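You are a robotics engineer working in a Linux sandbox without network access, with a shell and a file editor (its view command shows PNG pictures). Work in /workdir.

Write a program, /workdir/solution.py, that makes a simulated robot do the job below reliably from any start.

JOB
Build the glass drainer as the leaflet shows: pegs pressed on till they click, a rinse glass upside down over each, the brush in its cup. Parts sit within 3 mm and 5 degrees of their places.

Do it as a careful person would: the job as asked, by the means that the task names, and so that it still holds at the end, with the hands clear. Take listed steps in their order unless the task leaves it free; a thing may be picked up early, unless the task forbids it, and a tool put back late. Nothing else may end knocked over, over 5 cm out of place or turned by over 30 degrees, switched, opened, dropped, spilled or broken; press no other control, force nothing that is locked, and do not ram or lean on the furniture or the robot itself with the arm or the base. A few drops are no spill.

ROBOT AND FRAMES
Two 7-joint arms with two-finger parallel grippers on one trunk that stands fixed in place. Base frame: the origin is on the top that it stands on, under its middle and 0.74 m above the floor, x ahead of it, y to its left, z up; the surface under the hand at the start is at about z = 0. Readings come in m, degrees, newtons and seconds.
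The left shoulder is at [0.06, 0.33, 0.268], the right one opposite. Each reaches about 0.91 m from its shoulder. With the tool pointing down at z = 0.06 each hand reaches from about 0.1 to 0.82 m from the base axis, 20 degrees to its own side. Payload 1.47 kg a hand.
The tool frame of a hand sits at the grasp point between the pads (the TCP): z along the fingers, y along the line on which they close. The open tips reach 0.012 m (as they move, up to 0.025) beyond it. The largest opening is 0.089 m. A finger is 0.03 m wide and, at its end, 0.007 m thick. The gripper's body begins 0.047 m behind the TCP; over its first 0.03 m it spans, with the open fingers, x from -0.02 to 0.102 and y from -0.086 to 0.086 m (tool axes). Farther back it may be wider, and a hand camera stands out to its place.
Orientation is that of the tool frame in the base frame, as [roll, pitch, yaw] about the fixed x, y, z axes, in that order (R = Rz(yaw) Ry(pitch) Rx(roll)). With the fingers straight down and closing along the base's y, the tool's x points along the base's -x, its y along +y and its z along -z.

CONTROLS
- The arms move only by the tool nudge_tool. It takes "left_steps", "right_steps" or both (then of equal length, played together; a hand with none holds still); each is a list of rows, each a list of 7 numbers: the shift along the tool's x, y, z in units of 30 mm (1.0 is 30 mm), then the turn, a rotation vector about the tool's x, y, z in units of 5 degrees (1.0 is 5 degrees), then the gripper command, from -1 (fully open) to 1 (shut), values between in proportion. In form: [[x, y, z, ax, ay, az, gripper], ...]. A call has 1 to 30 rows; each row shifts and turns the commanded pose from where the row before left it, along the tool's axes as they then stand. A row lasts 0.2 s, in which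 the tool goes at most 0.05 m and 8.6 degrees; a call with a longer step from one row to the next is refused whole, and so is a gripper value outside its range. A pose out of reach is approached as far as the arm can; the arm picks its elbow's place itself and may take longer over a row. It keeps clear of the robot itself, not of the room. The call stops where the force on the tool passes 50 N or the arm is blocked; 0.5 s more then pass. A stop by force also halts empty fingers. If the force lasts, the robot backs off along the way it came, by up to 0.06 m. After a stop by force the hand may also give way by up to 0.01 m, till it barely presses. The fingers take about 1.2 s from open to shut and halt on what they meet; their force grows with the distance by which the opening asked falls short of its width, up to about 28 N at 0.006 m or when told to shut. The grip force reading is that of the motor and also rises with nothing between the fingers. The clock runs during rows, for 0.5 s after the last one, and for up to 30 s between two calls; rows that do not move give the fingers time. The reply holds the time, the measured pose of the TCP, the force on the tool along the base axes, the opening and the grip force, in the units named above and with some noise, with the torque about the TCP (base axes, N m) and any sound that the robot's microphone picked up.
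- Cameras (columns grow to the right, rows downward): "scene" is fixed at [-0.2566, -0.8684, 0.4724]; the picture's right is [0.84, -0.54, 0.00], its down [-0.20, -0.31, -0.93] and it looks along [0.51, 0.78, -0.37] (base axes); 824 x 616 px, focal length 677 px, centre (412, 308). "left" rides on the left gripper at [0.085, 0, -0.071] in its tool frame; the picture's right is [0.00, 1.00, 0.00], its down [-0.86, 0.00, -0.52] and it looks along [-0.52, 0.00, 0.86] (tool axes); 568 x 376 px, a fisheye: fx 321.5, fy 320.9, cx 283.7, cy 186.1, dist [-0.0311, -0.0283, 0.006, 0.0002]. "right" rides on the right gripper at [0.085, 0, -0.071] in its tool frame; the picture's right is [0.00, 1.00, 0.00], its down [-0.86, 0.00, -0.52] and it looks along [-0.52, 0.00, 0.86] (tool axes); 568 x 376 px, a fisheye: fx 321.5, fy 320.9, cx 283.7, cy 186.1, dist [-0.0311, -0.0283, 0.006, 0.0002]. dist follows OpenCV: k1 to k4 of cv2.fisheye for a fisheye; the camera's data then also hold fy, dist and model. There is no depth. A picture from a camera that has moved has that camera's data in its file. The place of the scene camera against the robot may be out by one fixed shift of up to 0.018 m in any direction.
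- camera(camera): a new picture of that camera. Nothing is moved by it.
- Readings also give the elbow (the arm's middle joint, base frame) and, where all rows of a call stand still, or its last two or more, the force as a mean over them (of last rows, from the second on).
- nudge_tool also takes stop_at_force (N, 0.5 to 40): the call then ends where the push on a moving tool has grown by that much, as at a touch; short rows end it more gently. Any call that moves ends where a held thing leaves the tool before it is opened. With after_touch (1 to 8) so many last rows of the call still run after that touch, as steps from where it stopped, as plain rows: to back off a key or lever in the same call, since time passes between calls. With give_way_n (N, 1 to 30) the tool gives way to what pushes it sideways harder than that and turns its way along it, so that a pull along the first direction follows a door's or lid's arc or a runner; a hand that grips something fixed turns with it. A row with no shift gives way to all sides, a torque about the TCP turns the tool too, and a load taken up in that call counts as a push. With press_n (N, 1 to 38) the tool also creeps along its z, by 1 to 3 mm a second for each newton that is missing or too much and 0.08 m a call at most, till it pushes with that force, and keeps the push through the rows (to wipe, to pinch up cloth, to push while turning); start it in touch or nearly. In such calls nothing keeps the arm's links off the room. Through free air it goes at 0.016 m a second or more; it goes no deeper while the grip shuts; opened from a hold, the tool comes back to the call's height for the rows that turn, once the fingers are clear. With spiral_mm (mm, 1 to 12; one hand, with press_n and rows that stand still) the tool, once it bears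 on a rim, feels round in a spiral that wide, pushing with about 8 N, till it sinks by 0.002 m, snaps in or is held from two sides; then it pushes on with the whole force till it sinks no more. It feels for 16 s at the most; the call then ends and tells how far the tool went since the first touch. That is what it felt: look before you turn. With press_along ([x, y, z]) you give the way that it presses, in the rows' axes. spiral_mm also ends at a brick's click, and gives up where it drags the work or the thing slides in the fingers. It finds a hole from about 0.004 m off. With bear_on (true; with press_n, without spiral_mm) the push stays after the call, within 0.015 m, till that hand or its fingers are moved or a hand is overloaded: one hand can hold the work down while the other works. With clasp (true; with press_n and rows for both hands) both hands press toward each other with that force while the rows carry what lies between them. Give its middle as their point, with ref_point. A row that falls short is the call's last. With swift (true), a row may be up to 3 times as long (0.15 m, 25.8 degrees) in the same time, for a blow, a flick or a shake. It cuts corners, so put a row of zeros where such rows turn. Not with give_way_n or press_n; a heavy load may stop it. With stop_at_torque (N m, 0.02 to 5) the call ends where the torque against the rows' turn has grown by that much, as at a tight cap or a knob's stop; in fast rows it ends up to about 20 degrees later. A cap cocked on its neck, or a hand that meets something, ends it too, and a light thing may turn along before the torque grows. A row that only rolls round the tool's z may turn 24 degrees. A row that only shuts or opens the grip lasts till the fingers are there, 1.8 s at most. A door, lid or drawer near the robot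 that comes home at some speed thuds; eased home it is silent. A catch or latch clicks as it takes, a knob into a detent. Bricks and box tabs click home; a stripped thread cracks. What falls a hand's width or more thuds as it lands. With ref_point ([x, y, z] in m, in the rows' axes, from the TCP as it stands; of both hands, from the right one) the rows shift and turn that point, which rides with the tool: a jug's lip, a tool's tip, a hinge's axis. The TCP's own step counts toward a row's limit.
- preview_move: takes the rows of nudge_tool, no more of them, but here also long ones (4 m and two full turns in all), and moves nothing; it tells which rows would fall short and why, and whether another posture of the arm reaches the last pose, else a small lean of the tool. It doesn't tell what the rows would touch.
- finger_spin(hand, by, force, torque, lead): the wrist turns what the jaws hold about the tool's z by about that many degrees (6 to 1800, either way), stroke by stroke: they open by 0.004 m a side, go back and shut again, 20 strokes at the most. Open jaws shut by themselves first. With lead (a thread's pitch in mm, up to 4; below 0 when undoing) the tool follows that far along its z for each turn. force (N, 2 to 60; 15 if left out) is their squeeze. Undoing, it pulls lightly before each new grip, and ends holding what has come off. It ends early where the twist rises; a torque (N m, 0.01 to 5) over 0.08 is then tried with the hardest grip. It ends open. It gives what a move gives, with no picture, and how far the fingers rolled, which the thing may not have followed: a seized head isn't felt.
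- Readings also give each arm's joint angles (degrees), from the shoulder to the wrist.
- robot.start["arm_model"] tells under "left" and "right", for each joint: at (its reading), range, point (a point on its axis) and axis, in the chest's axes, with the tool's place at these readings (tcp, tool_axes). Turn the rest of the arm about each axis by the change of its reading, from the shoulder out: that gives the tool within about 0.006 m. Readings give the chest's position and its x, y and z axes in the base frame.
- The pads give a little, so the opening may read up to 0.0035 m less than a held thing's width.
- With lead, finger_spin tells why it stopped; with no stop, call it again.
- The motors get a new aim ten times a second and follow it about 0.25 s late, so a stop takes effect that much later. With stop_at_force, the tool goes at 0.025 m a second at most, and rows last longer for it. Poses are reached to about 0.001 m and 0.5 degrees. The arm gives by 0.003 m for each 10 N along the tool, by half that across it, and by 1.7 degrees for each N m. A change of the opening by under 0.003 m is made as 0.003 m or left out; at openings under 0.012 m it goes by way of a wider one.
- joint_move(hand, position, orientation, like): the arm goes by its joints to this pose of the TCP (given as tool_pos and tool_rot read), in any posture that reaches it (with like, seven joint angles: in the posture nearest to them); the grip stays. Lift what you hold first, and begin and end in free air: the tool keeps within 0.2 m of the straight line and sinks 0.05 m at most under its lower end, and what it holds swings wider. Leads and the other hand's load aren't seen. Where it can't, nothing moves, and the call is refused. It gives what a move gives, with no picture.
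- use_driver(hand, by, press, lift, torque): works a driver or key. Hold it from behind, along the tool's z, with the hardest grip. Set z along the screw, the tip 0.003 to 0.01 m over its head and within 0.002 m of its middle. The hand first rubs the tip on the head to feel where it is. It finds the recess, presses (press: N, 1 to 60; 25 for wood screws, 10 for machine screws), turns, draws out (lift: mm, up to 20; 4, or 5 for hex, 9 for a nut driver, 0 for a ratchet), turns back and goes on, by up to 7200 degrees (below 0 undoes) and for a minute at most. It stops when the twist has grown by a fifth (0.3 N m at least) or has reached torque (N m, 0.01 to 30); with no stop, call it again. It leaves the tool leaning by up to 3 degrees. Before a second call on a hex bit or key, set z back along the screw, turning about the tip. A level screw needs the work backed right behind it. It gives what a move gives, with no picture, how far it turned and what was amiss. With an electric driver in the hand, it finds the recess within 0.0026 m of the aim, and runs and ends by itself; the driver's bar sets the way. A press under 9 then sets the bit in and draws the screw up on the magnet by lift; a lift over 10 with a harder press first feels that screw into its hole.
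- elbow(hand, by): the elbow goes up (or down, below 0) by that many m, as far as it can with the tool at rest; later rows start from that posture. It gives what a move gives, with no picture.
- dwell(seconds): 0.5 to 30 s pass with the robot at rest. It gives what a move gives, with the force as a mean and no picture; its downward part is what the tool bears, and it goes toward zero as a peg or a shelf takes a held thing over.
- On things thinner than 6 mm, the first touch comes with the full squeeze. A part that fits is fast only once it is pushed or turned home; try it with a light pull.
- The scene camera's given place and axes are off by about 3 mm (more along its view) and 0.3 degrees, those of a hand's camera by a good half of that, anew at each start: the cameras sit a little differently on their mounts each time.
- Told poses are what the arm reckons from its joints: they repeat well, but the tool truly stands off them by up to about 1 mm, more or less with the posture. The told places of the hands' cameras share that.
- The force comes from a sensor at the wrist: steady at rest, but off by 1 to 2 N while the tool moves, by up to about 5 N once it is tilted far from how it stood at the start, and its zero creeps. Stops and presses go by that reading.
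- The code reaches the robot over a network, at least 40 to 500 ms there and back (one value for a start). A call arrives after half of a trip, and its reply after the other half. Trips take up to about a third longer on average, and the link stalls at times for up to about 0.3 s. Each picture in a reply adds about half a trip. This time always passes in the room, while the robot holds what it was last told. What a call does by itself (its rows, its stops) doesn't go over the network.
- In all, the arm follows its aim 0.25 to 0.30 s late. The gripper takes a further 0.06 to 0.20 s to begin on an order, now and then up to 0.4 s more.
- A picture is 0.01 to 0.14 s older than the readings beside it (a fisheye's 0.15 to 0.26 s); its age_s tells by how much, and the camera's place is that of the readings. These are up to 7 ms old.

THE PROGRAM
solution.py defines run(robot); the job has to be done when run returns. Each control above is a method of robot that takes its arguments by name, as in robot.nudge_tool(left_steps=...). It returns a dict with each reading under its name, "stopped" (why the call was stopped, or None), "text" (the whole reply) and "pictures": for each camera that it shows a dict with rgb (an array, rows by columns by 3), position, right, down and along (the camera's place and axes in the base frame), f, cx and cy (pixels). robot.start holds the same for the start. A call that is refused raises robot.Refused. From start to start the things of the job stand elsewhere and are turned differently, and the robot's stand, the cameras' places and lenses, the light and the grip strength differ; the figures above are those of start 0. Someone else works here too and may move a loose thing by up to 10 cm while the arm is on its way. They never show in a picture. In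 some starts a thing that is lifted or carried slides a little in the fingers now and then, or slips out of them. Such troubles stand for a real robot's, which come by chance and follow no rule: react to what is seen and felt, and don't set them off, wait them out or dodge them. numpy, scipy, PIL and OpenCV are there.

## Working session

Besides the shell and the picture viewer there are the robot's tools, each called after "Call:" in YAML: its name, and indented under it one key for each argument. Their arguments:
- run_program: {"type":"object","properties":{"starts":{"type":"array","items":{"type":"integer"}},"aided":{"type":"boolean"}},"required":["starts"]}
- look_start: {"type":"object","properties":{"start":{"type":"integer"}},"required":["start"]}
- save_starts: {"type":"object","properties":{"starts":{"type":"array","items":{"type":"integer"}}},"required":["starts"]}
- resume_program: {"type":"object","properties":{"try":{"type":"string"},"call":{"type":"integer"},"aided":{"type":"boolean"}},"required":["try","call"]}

Start 0 reads:
time: 0.0
left_tool_pos: [0.4625, -0.0073, 0.2504]
left_tool_rot: [180.0, 0.0, -180.0]
left_wrist_force: [0.0, 0.0, 0.0]
left_moment: [0.0, 0.0, 0.0]
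left_gripper_width: 0.089
left_grasp_force: 0.1
left_joint angles: [27.5, 10.1, 13.6, 101.2, -2.5, 69.0, -138.3]
left_elbow: [0.144, 0.272, 0.548]
right_tool_pos: [0.3385, -0.5048, 0.3506]
right_tool_rot: [-180.0, 0.1, -180.0]
right_wrist_force: [0.0, 0.0, 0.0]
right_moment: [0.0, 0.0, 0.0]
right_gripper_width: 0.089
right_grasp_force: 0.0
right_joint angles: [-54.5, -30.5, 16.4, 123.7, 8.3, 85.6, 139.0]
right_elbow: [0.0111, -0.236, 0.5458]
chest position: [-0.0001, -0.0001, 0.2681]
chest axes: [[1.0, 0.0, 0.0], [0.0, 1.0, 0.0], [0.0, 0.0, 1.0]]
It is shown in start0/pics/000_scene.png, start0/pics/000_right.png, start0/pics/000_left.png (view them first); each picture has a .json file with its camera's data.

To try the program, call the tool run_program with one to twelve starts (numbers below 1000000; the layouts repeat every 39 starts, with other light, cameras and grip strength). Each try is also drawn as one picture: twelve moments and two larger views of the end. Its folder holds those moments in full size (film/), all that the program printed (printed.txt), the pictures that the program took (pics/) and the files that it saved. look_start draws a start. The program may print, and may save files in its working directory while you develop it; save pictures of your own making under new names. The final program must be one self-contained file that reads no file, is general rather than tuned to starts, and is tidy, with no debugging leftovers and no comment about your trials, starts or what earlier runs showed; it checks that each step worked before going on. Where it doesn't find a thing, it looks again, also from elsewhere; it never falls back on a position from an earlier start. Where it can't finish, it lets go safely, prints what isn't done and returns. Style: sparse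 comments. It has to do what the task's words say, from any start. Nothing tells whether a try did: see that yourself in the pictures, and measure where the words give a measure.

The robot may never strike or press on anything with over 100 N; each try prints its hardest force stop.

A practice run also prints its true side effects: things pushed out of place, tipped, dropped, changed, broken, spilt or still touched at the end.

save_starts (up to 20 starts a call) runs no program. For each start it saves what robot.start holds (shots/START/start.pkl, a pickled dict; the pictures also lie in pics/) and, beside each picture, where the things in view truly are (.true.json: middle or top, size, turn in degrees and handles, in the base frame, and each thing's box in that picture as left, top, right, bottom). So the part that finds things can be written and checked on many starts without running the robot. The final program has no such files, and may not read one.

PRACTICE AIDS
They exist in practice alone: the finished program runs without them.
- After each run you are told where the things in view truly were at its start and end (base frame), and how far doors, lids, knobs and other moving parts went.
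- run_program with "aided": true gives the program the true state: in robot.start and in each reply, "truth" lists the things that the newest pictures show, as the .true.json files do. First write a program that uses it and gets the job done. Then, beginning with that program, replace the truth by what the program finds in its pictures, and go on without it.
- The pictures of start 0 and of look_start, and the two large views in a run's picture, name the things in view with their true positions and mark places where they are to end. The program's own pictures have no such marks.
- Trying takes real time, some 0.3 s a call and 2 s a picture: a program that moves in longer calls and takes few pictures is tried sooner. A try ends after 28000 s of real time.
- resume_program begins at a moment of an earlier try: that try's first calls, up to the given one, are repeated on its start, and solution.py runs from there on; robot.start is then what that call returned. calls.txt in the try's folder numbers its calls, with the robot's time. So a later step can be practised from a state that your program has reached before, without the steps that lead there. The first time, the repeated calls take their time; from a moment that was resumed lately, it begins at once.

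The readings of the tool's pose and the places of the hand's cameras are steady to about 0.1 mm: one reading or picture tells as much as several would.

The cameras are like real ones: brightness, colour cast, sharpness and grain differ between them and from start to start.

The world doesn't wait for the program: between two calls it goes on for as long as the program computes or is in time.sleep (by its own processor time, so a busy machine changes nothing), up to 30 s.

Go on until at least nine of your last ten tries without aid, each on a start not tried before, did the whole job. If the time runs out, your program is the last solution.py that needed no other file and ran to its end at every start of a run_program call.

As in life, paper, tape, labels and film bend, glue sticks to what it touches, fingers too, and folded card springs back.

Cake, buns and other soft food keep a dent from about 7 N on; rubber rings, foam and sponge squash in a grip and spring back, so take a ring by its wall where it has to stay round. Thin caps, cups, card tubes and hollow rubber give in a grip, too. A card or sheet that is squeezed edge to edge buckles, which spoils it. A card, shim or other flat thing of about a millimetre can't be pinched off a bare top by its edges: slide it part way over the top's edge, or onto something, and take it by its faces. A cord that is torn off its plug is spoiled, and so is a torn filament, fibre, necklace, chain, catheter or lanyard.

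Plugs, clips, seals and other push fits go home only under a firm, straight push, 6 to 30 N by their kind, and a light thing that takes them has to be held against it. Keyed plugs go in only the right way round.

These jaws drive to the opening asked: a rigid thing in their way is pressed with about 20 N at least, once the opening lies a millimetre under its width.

```bash
cd /workdir; ls -laR . | head -50; cat start0/pics/*.json; nproc; python3 -V
```

```text
.:
total 16
drwxr-xr-x  4 agent agent 4096 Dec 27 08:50 .
drwxr-xr-x 22 root  root  4096 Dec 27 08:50 ..
drwxr-xr-x  2 agent agent 4096 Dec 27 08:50 pics
drwxr-xr-x  3 agent agent 4096 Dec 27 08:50 start0

./pics:
total 8
drwxr-xr-x 2 agent agent 4096 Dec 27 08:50 .
drwxr-xr-x 4 agent agent 4096 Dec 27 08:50 ..

./start0:
total 12
drwxr-xr-x 3 agent agent 4096 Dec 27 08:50 .
drwxr-xr-x 4 agent agent 4096 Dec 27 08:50 ..
drwxr-xr-x 2 agent agent 4096 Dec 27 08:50 pics

./start0/pics:
total 1280
drwxr-xr-x 2 agent agent   4096 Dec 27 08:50 .
drwxr-xr-x 3 agent agent   4096 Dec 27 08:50 ..
-rw-r--r-- 1 agent agent    273 Jan  1  1970 000_left.json
-rw-r--r-- 1 agent agent 326932 Jan  1  1970 000_left.png
-rw-r--r-- 1 agent agent    271 Jan  1  1970 000_right.json
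-rw-r--r-- 1 agent agent 307533 Jan  1  1970 000_right.png
-rw-r--r-- 1 agent agent    199 Jan  1  1970 000_scene.json
-rw-r--r-- 1 agent agent 649886 Jan  1  1970 000_scene.png
{"position": [0.377, -0.0071, 0.3208], "right": [-0.0014, 1.0, -0.0013], "down": [0.8558, 0.0019, 0.5172], "along": [0.5172, -0.0004, -0.8558], "f": 321.5, "cx": 283.7, "cy": 186.1, "fy": 320.9, "dist": [-0.0311, -0.0283, 0.006, 0.0002], "model": "fisheye", "age_s": 0.154}{"position": [0.2533, -0.505, 0.4209], "right": [-0.0023, 1.0, -0.002], "down": [0.8551, 0.003, 0.5185], "along": [0.5185, -0.0005, -0.8551], "f": 321.5, "cx": 283.7, "cy": 186.1, "fy": 320.9, "dist": [-0.0311, -0.0283, 0.006, 0.0002], "model": "fisheye", "age_s": 0.241}{"position": [-0.2566, -0.8684, 0.4724], "right": [0.839, -0.5442, 0.0], "down": [-0.2013, -0.3103, -0.9291], "along": [0.5056, 0.7795, -0.3699], "f": 676.6, "cx": 412.0, "cy": 308.0, "age_s": 0.126}2
Python 3.13.15
```

View /workdir/start0/pics/000_scene.png

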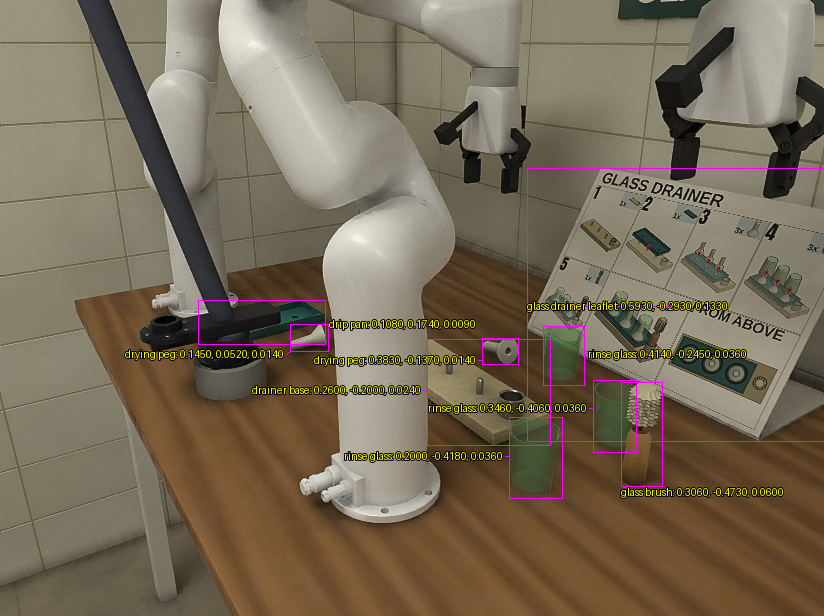

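View /workdir/start0/pics/000_left.png

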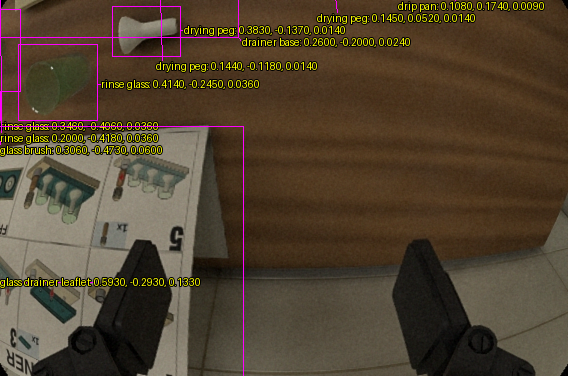

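View /workdir/start0/pics/000_right.png

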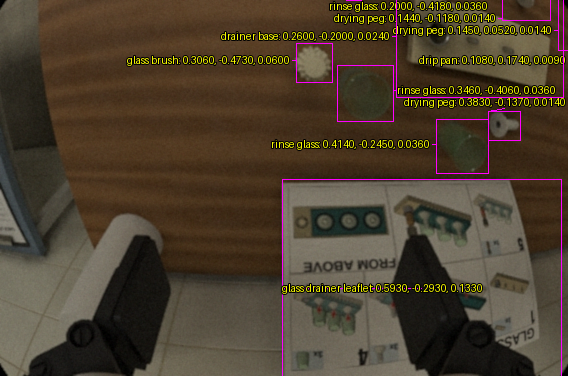

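Call:
save_starts:
  starts: [0,1,2,3,4,5,6,7,8,9,10,11,12,13,14,15,16,17,18,19]

```text
shots/0: start.pkl, pics/000_scene.true.json, pics/000_right.true.json, pics/000_left.true.json
shots/1: start.pkl, pics/000_scene.true.json, pics/000_right.true.json, pics/000_left.true.json
shots/2: start.pkl, pics/000_scene.true.json, pics/000_right.true.json, pics/000_left.true.json
shots/3: start.pkl, pics/000_scene.true.json, pics/000_right.true.json, pics/000_left.true.json
shots/4: start.pkl, pics/000_scene.true.json, pics/000_right.true.json, pics/000_left.true.json
shots/5: start.pkl, pics/000_scene.true.json, pics/000_right.true.json, pics/000_left.true.json
shots/6: start.pkl, pics/000_scene.true.json, pics/000_right.true.json, pics/000_left.true.json
shots/7: start.pkl, pics/000_scene.true.json, pics/000_right.true.json, pics/000_left.true.json
shots/8: start.pkl, pics/000_scene.true.json, pics/000_right.true.json, pics/000_left.true.json
shots/9: start.pkl, pics/000_scene.true.json, pics/000_right.true.json, pics/000_left.true.json
shots/10: start.pkl, pics/000_scene.true.json, pics/000_right.true.json, pics/000_left.true.json
shots/11: start.pkl, pics/000_scene.true.json, pics/000_right.true.json, pics/000_left.true.json
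shots/12: start.pkl, pics/000_scene.true.json, pics/000_right.true.json, pics/000_left.true.json
shots/13: start.pkl, pics/000_scene.true.json, pics/000_right.true.json, pics/000_left.true.json
shots/14: start.pkl, pics/000_scene.true.json, pics/000_right.true.json, pics/000_left.true.json
shots/15: start.pkl, pics/000_scene.true.json, pics/000_right.true.json, pics/000_left.true.json
shots/16: start.pkl, pics/000_scene.true.json, pics/000_right.true.json, pics/000_left.true.json
shots/17: start.pkl, pics/000_scene.true.json, pics/000_right.true.json, pics/000_left.true.json
shots/18: start.pkl, pics/000_scene.true.json, pics/000_right.true.json, pics/000_left.true.json
shots/19: start.pkl, pics/000_scene.true.json, pics/000_right.true.json, pics/000_left.true.json
```

Call:
look_start:
  start: 1

```text
time: 0.0
left_tool_pos: [0.4295, 0.4808, 0.3287]
left_tool_rot: [179.9, 0.1, -179.9]
left_wrist_force: [0.0, 0.0, 0.0]
left_moment: [0.0, 0.0, 0.0]
left_gripper_width: 0.0889
left_grasp_force: 0.1
left_joint angles: [-47.9, -17.1, 22.0, 116.5, 6.3, 79.3, 152.1]
left_elbow: [0.048, 0.2881, 0.5619]
right_tool_pos: [0.462, 0.0287, 0.2729]
right_tool_rot: [179.9, 0.0, -180.0]
right_wrist_force: [0.0, 0.0, 0.0]
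right_moment: [0.0, 0.0, 0.0]
right_gripper_width: 0.0889
right_grasp_force: 0.1
right_joint angles: [34.4, 12.0, 8.2, 94.8, -1.7, 73.2, -137.1]
right_elbow: [0.1481, -0.2613, 0.5441]
chest position: [-0.0, 0.0001, 0.2682]
chest axes: [[1.0, 0.0004, 0.0], [-0.0004, 1.0, 0.0], [0.0, 0.0, 1.0]]
pictures: runs/002_start1/pics/000_scene.png, runs/002_start1/pics/000_right.png, runs/002_start1/pics/000_left.png
```

```bash
cd /workdir; ls shots/0 shots/0/pics; cat shots/0/pics/000_scene.true.json; echo; cat shots/1/pics/000_scene.true.json; python3 -c "
import pickle
s=pickle.load(open('shots/0/start.pkl','rb'))
for k,v in s.items():
    if k=='pictures': print(k,{c:list(p.keys()) for c,p in v.items()})
    else: print(k,v)
"; pip list 2>/dev/null
```

```text
shots/0:
pics
start.pkl

shots/0/pics:
000_left.json
000_left.png
000_left.true.json
000_right.json
000_right.png
000_right.true.json
000_scene.json
000_scene.png
000_scene.true.json
{"time_s": 0.0, "things": [{"name": "drip pan", "centre": [0.108, 0.174, 0.009], "size": [0.216, 0.084, 0.017], "yaw": 4.0, "tilt": 0, "foot_top_z": [0.0, 0.017], "box": [198, 300, 325, 344]}, {"name": "rinse glass", "centre": [0.414, -0.245, 0.036], "size": [0.057, 0.056, 0.072], "yaw": 41.0, "tilt": 0, "foot_top_z": [0.0, 0.072], "box": [543, 326, 584, 385]}, {"name": "rinse glass", "centre": [0.346, -0.406, 0.036], "size": [0.057, 0.056, 0.072], "yaw": 0.0, "tilt": 0, "foot_top_z": [0.0, 0.072], "box": [593, 380, 636, 452]}, {"name": "rinse glass", "centre": [0.2, -0.418, 0.036], "size": [0.057, 0.056, 0.072], "yaw": 141.0, "tilt": 0, "foot_top_z": [0.0, 0.072], "box": [509, 417, 562, 498]}, {"name": "glass brush", "centre": [0.306, -0.473, 0.06], "size": [0.032, 0.032, 0.12], "yaw": -98.0, "tilt": 0, "foot_top_z": [0.0, 0.12], "box": [621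, 382, 662, 486]}, {"name": "drying peg", "centre": [0.144, -0.118, 0.014], "size": [0.039, 0.039, 0.056], "yaw": 128.0, "tilt": 102, "foot_top_z": [-0.011, 0.038]}, {"name": "drying peg", "centre": [0.383, -0.137, 0.014], "size": [0.039, 0.039, 0.056], "yaw": 91.0, "tilt": 102, "foot_top_z": [-0.011, 0.038], "box": [482, 338, 518, 364]}, {"name": "drying peg", "centre": [0.145, 0.052, 0.014], "size": [0.039, 0.039, 0.056], "yaw": 164.0, "tilt": 102, "foot_top_z": [-0.011, 0.038], "box": [290, 324, 328, 351]}, {"name": "glass drainer leaflet", "centre": [0.593, -0.293, 0.133], "size": [0.42, 0.193, 0.265], "yaw": -89.0, "tilt": 0, "foot_top_z": [0.0, 0.265], "box": [527, 168, 824, 441]}, {"name": "drainer base", "centre": [0.26, -0.2, 0.024], "size": [0.272, 0.096, 0.048], "yaw": -90.0, "tilt": 0, "foot_top_z": [0.0, 0.048], "box": [427, 339, 550, 445]}]}
{"time_s": 0.0, "things": [{"name": "drip pan", "centre": [0.708, 0.548, 0.009], "size": [0.216, 0.084, 0.017], "yaw": 39.0, "tilt": 0, "foot_top_z": [0.0, 0.017], "box": [450, 204, 501, 263]}, {"name": "rinse glass", "centre": [0.174, 0.279, 0.036], "size": [0.057, 0.056, 0.072], "yaw": 66.0, "tilt": 0, "foot_top_z": [0.0, 0.072], "box": [340, 378, 389, 457]}, {"name": "rinse glass", "centre": [0.28, 0.027, 0.036], "size": [0.057, 0.056, 0.072], "yaw": 54.0, "tilt": 0, "foot_top_z": [0.0, 0.072], "box": [591, 429, 653, 511]}, {"name": "rinse glass", "centre": [0.109, 0.213, 0.036], "size": [0.057, 0.056, 0.072], "yaw": 47.0, "tilt": 0, "foot_top_z": [0.0, 0.072], "box": [337, 430, 394, 518]}, {"name": "glass brush", "centre": [0.156, -0.034, 0.06], "size": [0.032, 0.032, 0.12], "yaw": 172.0, "tilt": 0, "foot_top_z": [0.0, 0.12], "box": [590, 499, 644, 616]}, {"name": "drying peg", "centre": [0.381, 0.394, 0.014], "size":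 [0.039, 0.039, 0.056], "yaw": -30.0, "tilt": 102, "foot_top_z": [-0.011, 0.038], "box": [423, 323, 435, 336]}, {"name": "drying peg", "centre": [0.23, 0.363, 0.014], "size": [0.039, 0.039, 0.056], "yaw": -91.0, "tilt": 102, "foot_top_z": [-0.011, 0.038], "box": [325, 359, 371, 402]}, {"name": "drying peg", "centre": [0.488, 0.428, 0.014], "size": [0.039, 0.039, 0.056], "yaw": 60.0, "tilt": 102, "foot_top_z": [-0.011, 0.038], "box": [435, 285, 465, 312]}, {"name": "glass drainer leaflet", "centre": [0.629, 0.097, 0.133], "size": [0.42, 0.193, 0.265], "yaw": -127.0, "tilt": 0, "foot_top_z": [0.0, 0.265], "box": [573, 109, 824, 449]}, {"name": "drainer base", "centre": [0.361, 0.205, 0.024], "size": [0.272, 0.096, 0.048], "yaw": -135.0, "tilt": 0, "foot_top_z": [0.0, 0.048], "box": [467, 326, 584, 471]}]}stopped None
text time: 0.0
left_tool_pos: [0.4625, -0.0073, 0.2504]
left_tool_rot: [180.0, 0.0, -180.0]
left_wrist_force: [0.0, 0.0, 0.0]
left_moment: [0.0, 0.0, 0.0]
left_gripper_width: 0.089
left_grasp_force: 0.1
left_joint angles: [27.5, 10.1, 13.6, 101.2, -2.5, 69.0, -138.3]
left_elbow: [0.144, 0.272, 0.548]
right_tool_pos: [0.3385, -0.5048, 0.3506]
right_tool_rot: [-180.0, 0.1, -180.0]
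right_wrist_force: [0.0, 0.0, 0.0]
right_moment: [0.0, 0.0, 0.0]
right_gripper_width: 0.089
right_grasp_force: 0.0
right_joint angles: [-54.5, -30.5, 16.4, 123.7, 8.3, 85.6, 139.0]
right_elbow: [0.0111, -0.236, 0.5458]
chest position: [-0.0001, -0.0001, 0.2681]
chest axes: [[1.0, 0.0, 0.0], [0.0, 1.0, 0.0], [0.0, 0.0, 1.0]]
time 0.0
left_tool_pos [0.4625, -0.0073, 0.2504]
left_tool_rot [180.0, 0.0, -180.0]
left_wrist_force [0.0, 0.0, 0.0]
left_moment [0.0, 0.0, 0.0]
left_gripper_width 0.089
left_grasp_force 0.1
left_joint angles [27.5, 10.1, 13.6, 101.2, -2.5, 69.0, -138.3]
left_elbow [0.144, 0.272, 0.548]
right_tool_pos [0.3385, -0.5048, 0.3506]
right_tool_rot [-180.0, 0.1, -180.0]
right_wrist_force [0.0, 0.0, 0.0]
right_moment [0.0, 0.0, 0.0]
right_gripper_width 0.089
right_grasp_force 0.0
right_joint angles [-54.5, -30.5, 16.4, 123.7, 8.3, 85.6, 139.0]
right_elbow [0.0111, -0.236, 0.5458]
chest position [-0.0001, -0.0001, 0.2681]
chest axes [[1.0, 0.0, 0.0], [0.0, 1.0, 0.0], [0.0, 0.0, 1.0]]
pictures {'scene': ['position', 'right', 'down', 'along', 'f', 'cx', 'cy', 'age_s', 'rgb'], 'right': ['position', 'right', 'down', 'along', 'f', 'cx', 'cy', 'fy', 'dist', 'model', 'age_s', 'rgb'], 'left': ['position', 'right', 'down', 'along', 'f', 'cx', 'cy', 'fy', 'dist', 'model', 'age_s', 'rgb']}
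arm_model {'left': {'at': [27.46, 10.09, 13.58, 101.18, -2.51, 69.03, -138.25], 'range': [[-175.0, 175.0], [-116.0, 118.0], [-175.0, 175.0], [-3.0, 181.0], [-175.0, 175.0], [-95.0, 178.0], [-175.0, 175.0]], 'point': [[0.06, 0.33, 0.0], [0.06, 0.33, 0.0], [0.1056, 0.3063, 0.2885], [0.1445, 0.2722, 0.2796], [0.406, 0.0434, 0.2293], [0.406, 0.0434, 0.2293], [0.4627, -0.0072, 0.1323]], 'axis': [[0.0, 0.0, -1.0], [0.4611, 0.8874, 0.0], [-0.1555, 0.0808, -0.9845], [0.6534, 0.7559, -0.0412], [-0.6967, 0.6217, 0.3579], [0.6657, 0.7462, -0.0002], [0.0002, 0.0001, 1.0]], 'slides': [False, False, False, False, False, False, False], 'tcp': [0.4627, -0.0072, -0.0175], 'tool_axes': [[-1.0, -0.0002, 0.0002], [-0.0002, 1.0, -0.0001], [-0.0002, -0.0001, -1.0]]}, 'right': {'at': [-54.51, -30.46, 16.35, 123.74, 8.25, 85.64, 139.03], 'range': [[-175.0, 175.0], [-116.0, 118.0], [-175.0, 175.0], [-3.0, 181.0], [-175.0, 175.0], [-95.0, 178.0], [-175.0, 175.0]], 'point': [[0.06, -0.33, 0.0], [0.06, -0.33, 0.0], [-0.0262, -0.2091, 0.2526], [0.011, -0.2358, 0.2781], [0.2806, -0.4549, 0.3292], [0.2806, -0.4549, 0.3292], [0.3382, -0.5048, 0.2323]], 'axis': [[0.0, 0.0, 1.0], [0.8142, 0.5806, 0.0], [-0.2943, 0.4127, 0.862], [0.6403, 0.7547, -0.1427], [0.7535, -0.6533, -0.0743], [0.6551, 0.7555, 0.0004], [0.0015, -0.0008, -1.0]], 'slides': [False, False, False, False, False, False, False], 'tcp': [0.3384, -0.5049, 0.0825], 'tool_axes': [[-1.0, -0.0007, -0.0015], [-0.0007, 1.0, -0.0008], [0.0015, -0.0008, -1.0]]}}
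```

View /workdir/runs/002_start1/pics/000_scene.png

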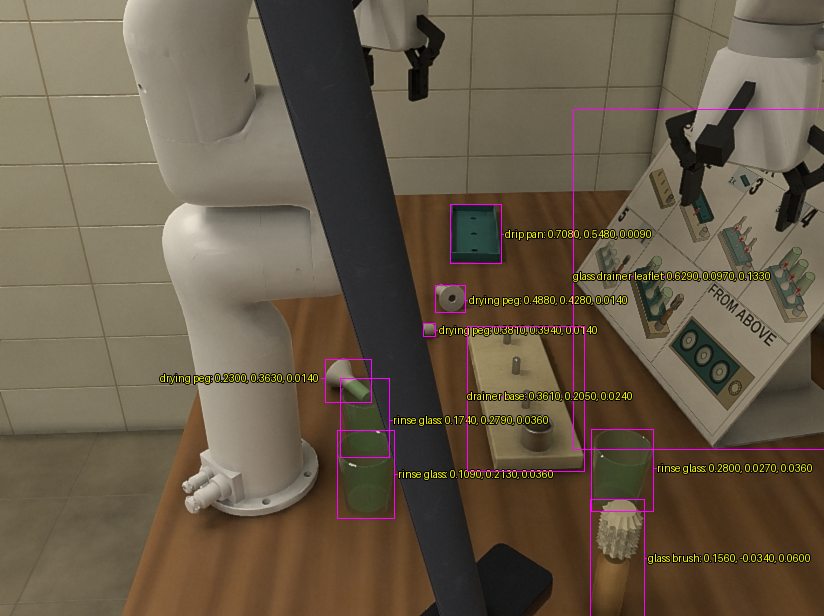

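Call:
save_starts:
  starts: [20,21,22,23,24,25,26,27,28,29,30,31,32,33,34,35,36,37,38]

```text
shots/20: start.pkl, pics/000_scene.true.json, pics/000_right.true.json, pics/000_left.true.json
shots/21: start.pkl, pics/000_scene.true.json, pics/000_right.true.json, pics/000_left.true.json
shots/22: start.pkl, pics/000_scene.true.json, pics/000_right.true.json, pics/000_left.true.json
shots/23: start.pkl, pics/000_scene.true.json, pics/000_right.true.json, pics/000_left.true.json
shots/24: start.pkl, pics/000_scene.true.json, pics/000_right.true.json, pics/000_left.true.json
shots/25: start.pkl, pics/000_scene.true.json, pics/000_right.true.json, pics/000_left.true.json
shots/26: start.pkl, pics/000_scene.true.json, pics/000_right.true.json, pics/000_left.true.json
shots/27: start.pkl, pics/000_scene.true.json, pics/000_right.true.json, pics/000_left.true.json
shots/28: start.pkl, pics/000_scene.true.json, pics/000_right.true.json, pics/000_left.true.json
shots/29: start.pkl, pics/000_scene.true.json, pics/000_right.true.json, pics/000_left.true.json
shots/30: start.pkl, pics/000_scene.true.json, pics/000_right.true.json, pics/000_left.true.json
shots/31: start.pkl, pics/000_scene.true.json, pics/000_right.true.json, pics/000_left.true.json
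shots/32: start.pkl, pics/000_scene.true.json, pics/000_right.true.json, pics/000_left.true.json
shots/33: start.pkl, pics/000_scene.true.json, pics/000_right.true.json, pics/000_left.true.json
shots/34: start.pkl, pics/000_scene.true.json, pics/000_right.true.json, pics/000_left.true.json
shots/35: start.pkl, pics/000_scene.true.json, pics/000_right.true.json, pics/000_left.true.json
shots/36: start.pkl, pics/000_scene.true.json, pics/000_right.true.json, pics/000_left.true.json
shots/37: start.pkl, pics/000_scene.true.json, pics/000_right.true.json, pics/000_left.true.json
shots/38: start.pkl, pics/000_scene.true.json, pics/000_right.true.json, pics/000_left.true.json
```

```bash
cd /workdir; python3 -c "
import importlib
for m in ['numpy','scipy','PIL','cv2','matplotlib','skimage','sklearn','torch','mujoco','numba']:
    try:
        x=importlib.import_module(m); print(m,x.__version__)
    except Exception as e: print(m,'no')
"; which gcc g++; free -g
```

```text
numpy 2.3.5
scipy 1.16.1
PIL 12.3.0
cv2 4.12.0
matplotlib no
skimage no
sklearn no
torch no
mujoco 3.10.0
numba no
               total        used        free      shared  buff/cache   available
Mem:               3           0           3           0           0           3
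Swap:              0           0           0which: no gcc in (/usr/local/sbin:/usr/local/bin:/usr/sbin:/usr/bin:/sbin:/bin)
which: no g++ in (/usr/local/sbin:/usr/local/bin:/usr/sbin:/usr/bin:/sbin:/bin)
```

```bash
mkdir -p /workdir/dev /workdir/view; cd /workdir; cat > dev/layouts.py <<'E'
import pickle, json, numpy as np, cv2
def things(s):
    out=[]
    for c in ['scene','left','right']:
        for t in json.load(open(f'/workdir/shots/{s}/pics/000_{c}.true.json'))['things']:
            if not any(t['name']==o['name'] and np.allclose(t['centre'],o['centre'],atol=2e-3) for o in out): out.append(t)
    return out
if __name__=='__main__':
  tiles=[]
  names={}
  for s in range(39):
    st=pickle.load(open(f'shots/{s}/start.pkl','rb'))
    im=np.full((330,480,3),255,np.uint8)
    P=lambda x,y:(int(240-y*280),int(290-x*280))
    for y in(.33,-.33): cv2.circle(im,P(.06,y),int(.063*280),(0,0,0),1)
    cv2.circle(im,P(0,0),3,(0,0,0),-1)
    th=things(s)
    for t in th:
        names.setdefault(t['name'],set()).add((tuple(t['size']),t['tilt'],t['centre'][2]))
        x,y,_=t['centre']; a=np.radians(t['yaw']); R=np.array([[np.cos(a),-np.sin(a)],[np.sin(a),np.cos(a)]])
        sx,sy,_=t['size']
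        col={'drip pan':(128,128,0),'rinse glass':(0,200,0),'glass brush':(0,100,255),'drying peg':(200,0,200),'drainer base':(0,180,220)}.get(t['name'],(100,100,100))
        if t['name'] in('rinse glass','glass brush'): cv2.circle(im,P(x,y),int(sx*140),col,2)
        else:
            pts=np.array([P(*(np.array([x,y])+R@[i*sx/2,j*sy/2])) for i,j in[(1,1),(1,-1),(-1,-1),(-1,1)]])
            cv2.polylines(im,[pts],True,col,2)
            cv2.line(im,P(x,y),P(*(np.array([x,y])+R@[sx/2,0])),col,1)
    for h in('left','right'):
        p=st[h+'_tool_pos']; cv2.drawMarker(im,P(p[0],p[1]),(255,0,0))
    c=st['pictures']['scene']; p=c['position'];a=c['along']
    cv2.arrowedLine(im,P(p[0],p[1]),P(p[0]+.4*a[0],p[1]+.4*a[1]),(0,0,255))
    cv2.putText(im,f'{s} n={len(th)}',(5,20),0,.6,(0,0,0))
    cv2.rectangle(im,(0,0),(479,329),(0,0,0))
    tiles.append(im)
    print(s,len(th),st['left_tool_pos'],st['right_tool_pos'],st['chest position'],np.round(p,2))
  tiles+= [tiles[0]*0]*9
  for k in range(3):
    cv2.imwrite(f'view/lay{k}.png',np.vstack([np.hstack(tiles[k*16+r*4:k*16+r*4+4]) for r in range(4)]))
  for k,v in names.items(): print(k,v)
E
python3 dev/layouts.py
```

```text
0 10 [0.4625, -0.0073, 0.2504] [0.3385, -0.5048, 0.3506] [-0.0001, -0.0001, 0.2681] [-0.26 -0.87  0.47]
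1 10 [0.4295, 0.4808, 0.3287] [0.462, 0.0287, 0.2729] [-0.0, 0.0001, 0.2682] [-0.3  -0.22  0.57]
2 10 [0.3618, 0.5287, 0.311] [0.4619, 0.0256, 0.2712] [-0.0001, 0.0001, 0.268] [0.32 1.27 0.44]
3 10 [0.3597, 0.395, 0.3255] [0.4634, 0.0069, 0.2911] [0.0001, -0.0001, 0.268] [0.49 1.2  0.44]
4 10 [0.332, 0.4083, 0.3497] [0.3908, 0.0288, 0.3327] [-0.0, 0.0002, 0.268] [0.5  1.21 0.5 ]
5 10 [0.3661, 0.5005, 0.2668] [0.4626, 0.0113, 0.3368] [0.0, 0.0001, 0.2679] [0.38 1.19 0.41]
6 10 [0.4625, -0.001, 0.2542] [0.3413, -0.4981, 0.3521] [-0.0001, 0.0002, 0.268] [ 0.75 -1.07  0.51]
7 9 [0.4519, 0.4827, 0.2581] [0.4633, 0.0045, 0.2944] [-0.0001, -0.0, 0.268] [0.45 1.04 0.42]
8 10 [0.4202, 0.4418, 0.347] [0.3892, 0.0443, 0.2904] [-0.0, 0.0001, 0.2679] [-1.11 -0.54  0.69]
9 10 [0.3953, 0.4372, 0.3469] [0.4623, 0.0157, 0.3351] [0.0, 0.0001, 0.2678] [0.39 1.04 0.5 ]
10 10 [0.3604, 0.2902, 0.325] [0.4628, -0.0014, 0.2533] [0.0001, 0.0, 0.2679] [-0.9  -0.3   0.38]
11 10 [0.422, 0.4507, 0.3529] [0.4594, 0.0556, 0.2552] [-0.0001, 0.0, 0.268] [0.43 1.18 0.36]
12 10 [0.381, 0.5151, 0.3139] [0.463, 0.0223, 0.265] [-0.0002, 0.0001, 0.2679] [0.51 1.09 0.61]
13 10 [0.4209, 0.5172, 0.2895] [0.4568, 0.0736, 0.2653] [0.0001, 0.0, 0.268] [-0.41 -0.25  0.54]
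14 10 [0.3813, 0.5148, 0.2871] [0.3904, 0.0309, 0.3122] [0.0001, -0.0, 0.268] [0.35 1.16 0.51]
15 10 [0.371, 0.5018, 0.3524] [0.4626, 0.01, 0.2664] [-0.0001, 0.0, 0.268] [-0.81 -0.14  0.53]
16 10 [0.4189, 0.5129, 0.2632] [0.4607, 0.0421, 0.2443] [0.0002, 0.0001, 0.268] [-0.67  0.08  0.32]
17 9 [0.3575, 0.5319, 0.3224] [0.3269, -0.3301, 0.2164] [-0.0001, -0.0, 0.2679] [0.4  1.09 0.7 ]
18 10 [0.3464, 0.4951, 0.3524] [0.5397, 0.0089, 0.2651] [0.0, 0.0, 0.2681] [0.4  1.24 0.38]
19 10 [0.3892, 0.4591, 0.2976] [0.541, 0.0135, 0.2621] [-0.0, 0.0, 0.2679] [-0.83 -0.39  0.42]
20 10 [0.3571, 0.5091, 0.3252] [0.4555, 0.0813, 0.2779] [-0.0, -0.0001, 0.2679] [0.32 1.21 0.39]
21 10 [0.3126, 0.4365, 0.2675] [0.3902, 0.0425, 0.3364] [-0.0001, -0.0, 0.2681] [0.38 1.24 0.41]
22 10 [0.4632, -0.0096, 0.3263] [0.0684, -0.7305, 0.3045] [-0.0002, 0.0, 0.2682] [-1.65 -2.16  1.11]
23 10 [0.3665, 0.4224, 0.3164] [0.4545, 0.0886, 0.2534] [0.0001, 0.0001, 0.2681] [0.49 1.   0.51]
24 10 [0.3854, -0.0722, 0.3202] [0.3627, -0.5284, 0.3312] [0.0, 0.0001, 0.268] [-0.62 -1.1   0.7 ]
25 10 [0.4491, 0.4357, 0.3523] [0.457, 0.0738, 0.2718] [-0.0001, 0.0002, 0.268] [0.51 1.13 0.53]
26 10 [0.4253, 0.4795, 0.3031] [0.5323, -0.0372, 0.2952] [-0.0001, -0.0, 0.2678] [-0.36 -0.21  0.42]
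27 10 [0.0683, 0.7305, 0.2901] [0.3885, 0.0506, 0.341] [0.0001, 0.0001, 0.268] [-0.11  0.54  1.38]
28 10 [0.4253, 0.4793, 0.2853] [0.4597, 0.0533, 0.2522] [-0.0001, 0.0001, 0.2679] [0.4  1.18 0.55]
29 10 [0.4628, -0.0145, 0.3296] [0.3653, -0.4044, 0.3095] [-0.0001, 0.0, 0.2683] [ 0.64 -1.06  0.53]
30 10 [0.186, 0.7101, 0.316] [0.3904, 0.0343, 0.2956] [0.0002, 0.0001, 0.268] [0.4  1.2  0.32]
31 10 [0.4584, 0.4477, 0.284] [0.463, -0.0065, 0.3399] [-0.0001, 0.0, 0.2679] [-0.29 -0.2   0.54]
32 10 [0.1866, 0.71, 0.3129] [0.4621, 0.0208, 0.283] [0.0001, -0.0, 0.2681] [0.47 1.15 0.54]
33 10 [0.304, 0.461, 0.3047] [0.3887, 0.0488, 0.3412] [-0.0, -0.0, 0.2681] [0.62 1.1  0.54]
34 10 [0.3788, 0.4974, 0.3321] [0.387, 0.0604, 0.3052] [0.0001, -0.0, 0.2679] [0.51 1.08 0.46]
35 10 [0.4037, 0.4723, 0.265] [0.4999, -0.0124, 0.3041] [-0.0001, -0.0, 0.2679] [0.4  1.15 0.34]
36 10 [0.3625, 0.3923, 0.3402] [0.3847, 0.0705, 0.3217] [0.0001, -0.0002, 0.2679] [0.31 1.18 0.44]
37 10 [0.3552, 0.376, 0.3273] [0.4627, 0.0217, 0.3252] [-0.0, -0.0, 0.268] [0.4  1.2  0.34]
38 10 [0.4437, 0.4832, 0.3037] [0.4625, 0.0154, 0.2446] [-0.0001, -0.0002, 0.268] [0.3  1.13 0.5 ]
drip pan {((0.216, 0.084, 0.017), 0, 0.009)}
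rinse glass {((0.057, 0.056, 0.072), 0, 0.036)}
glass brush {((0.032, 0.032, 0.12), 0, 0.06)}
drying peg {((0.039, 0.039, 0.056), 102, 0.014)}
glass drainer leaflet {((0.42, 0.193, 0.265), 0, 0.133)}
drainer base {((0.272, 0.096, 0.048), 0, 0.024)}
kitchen roll {((0.112, 0.112, 0.23), 0, 0.115)}
```

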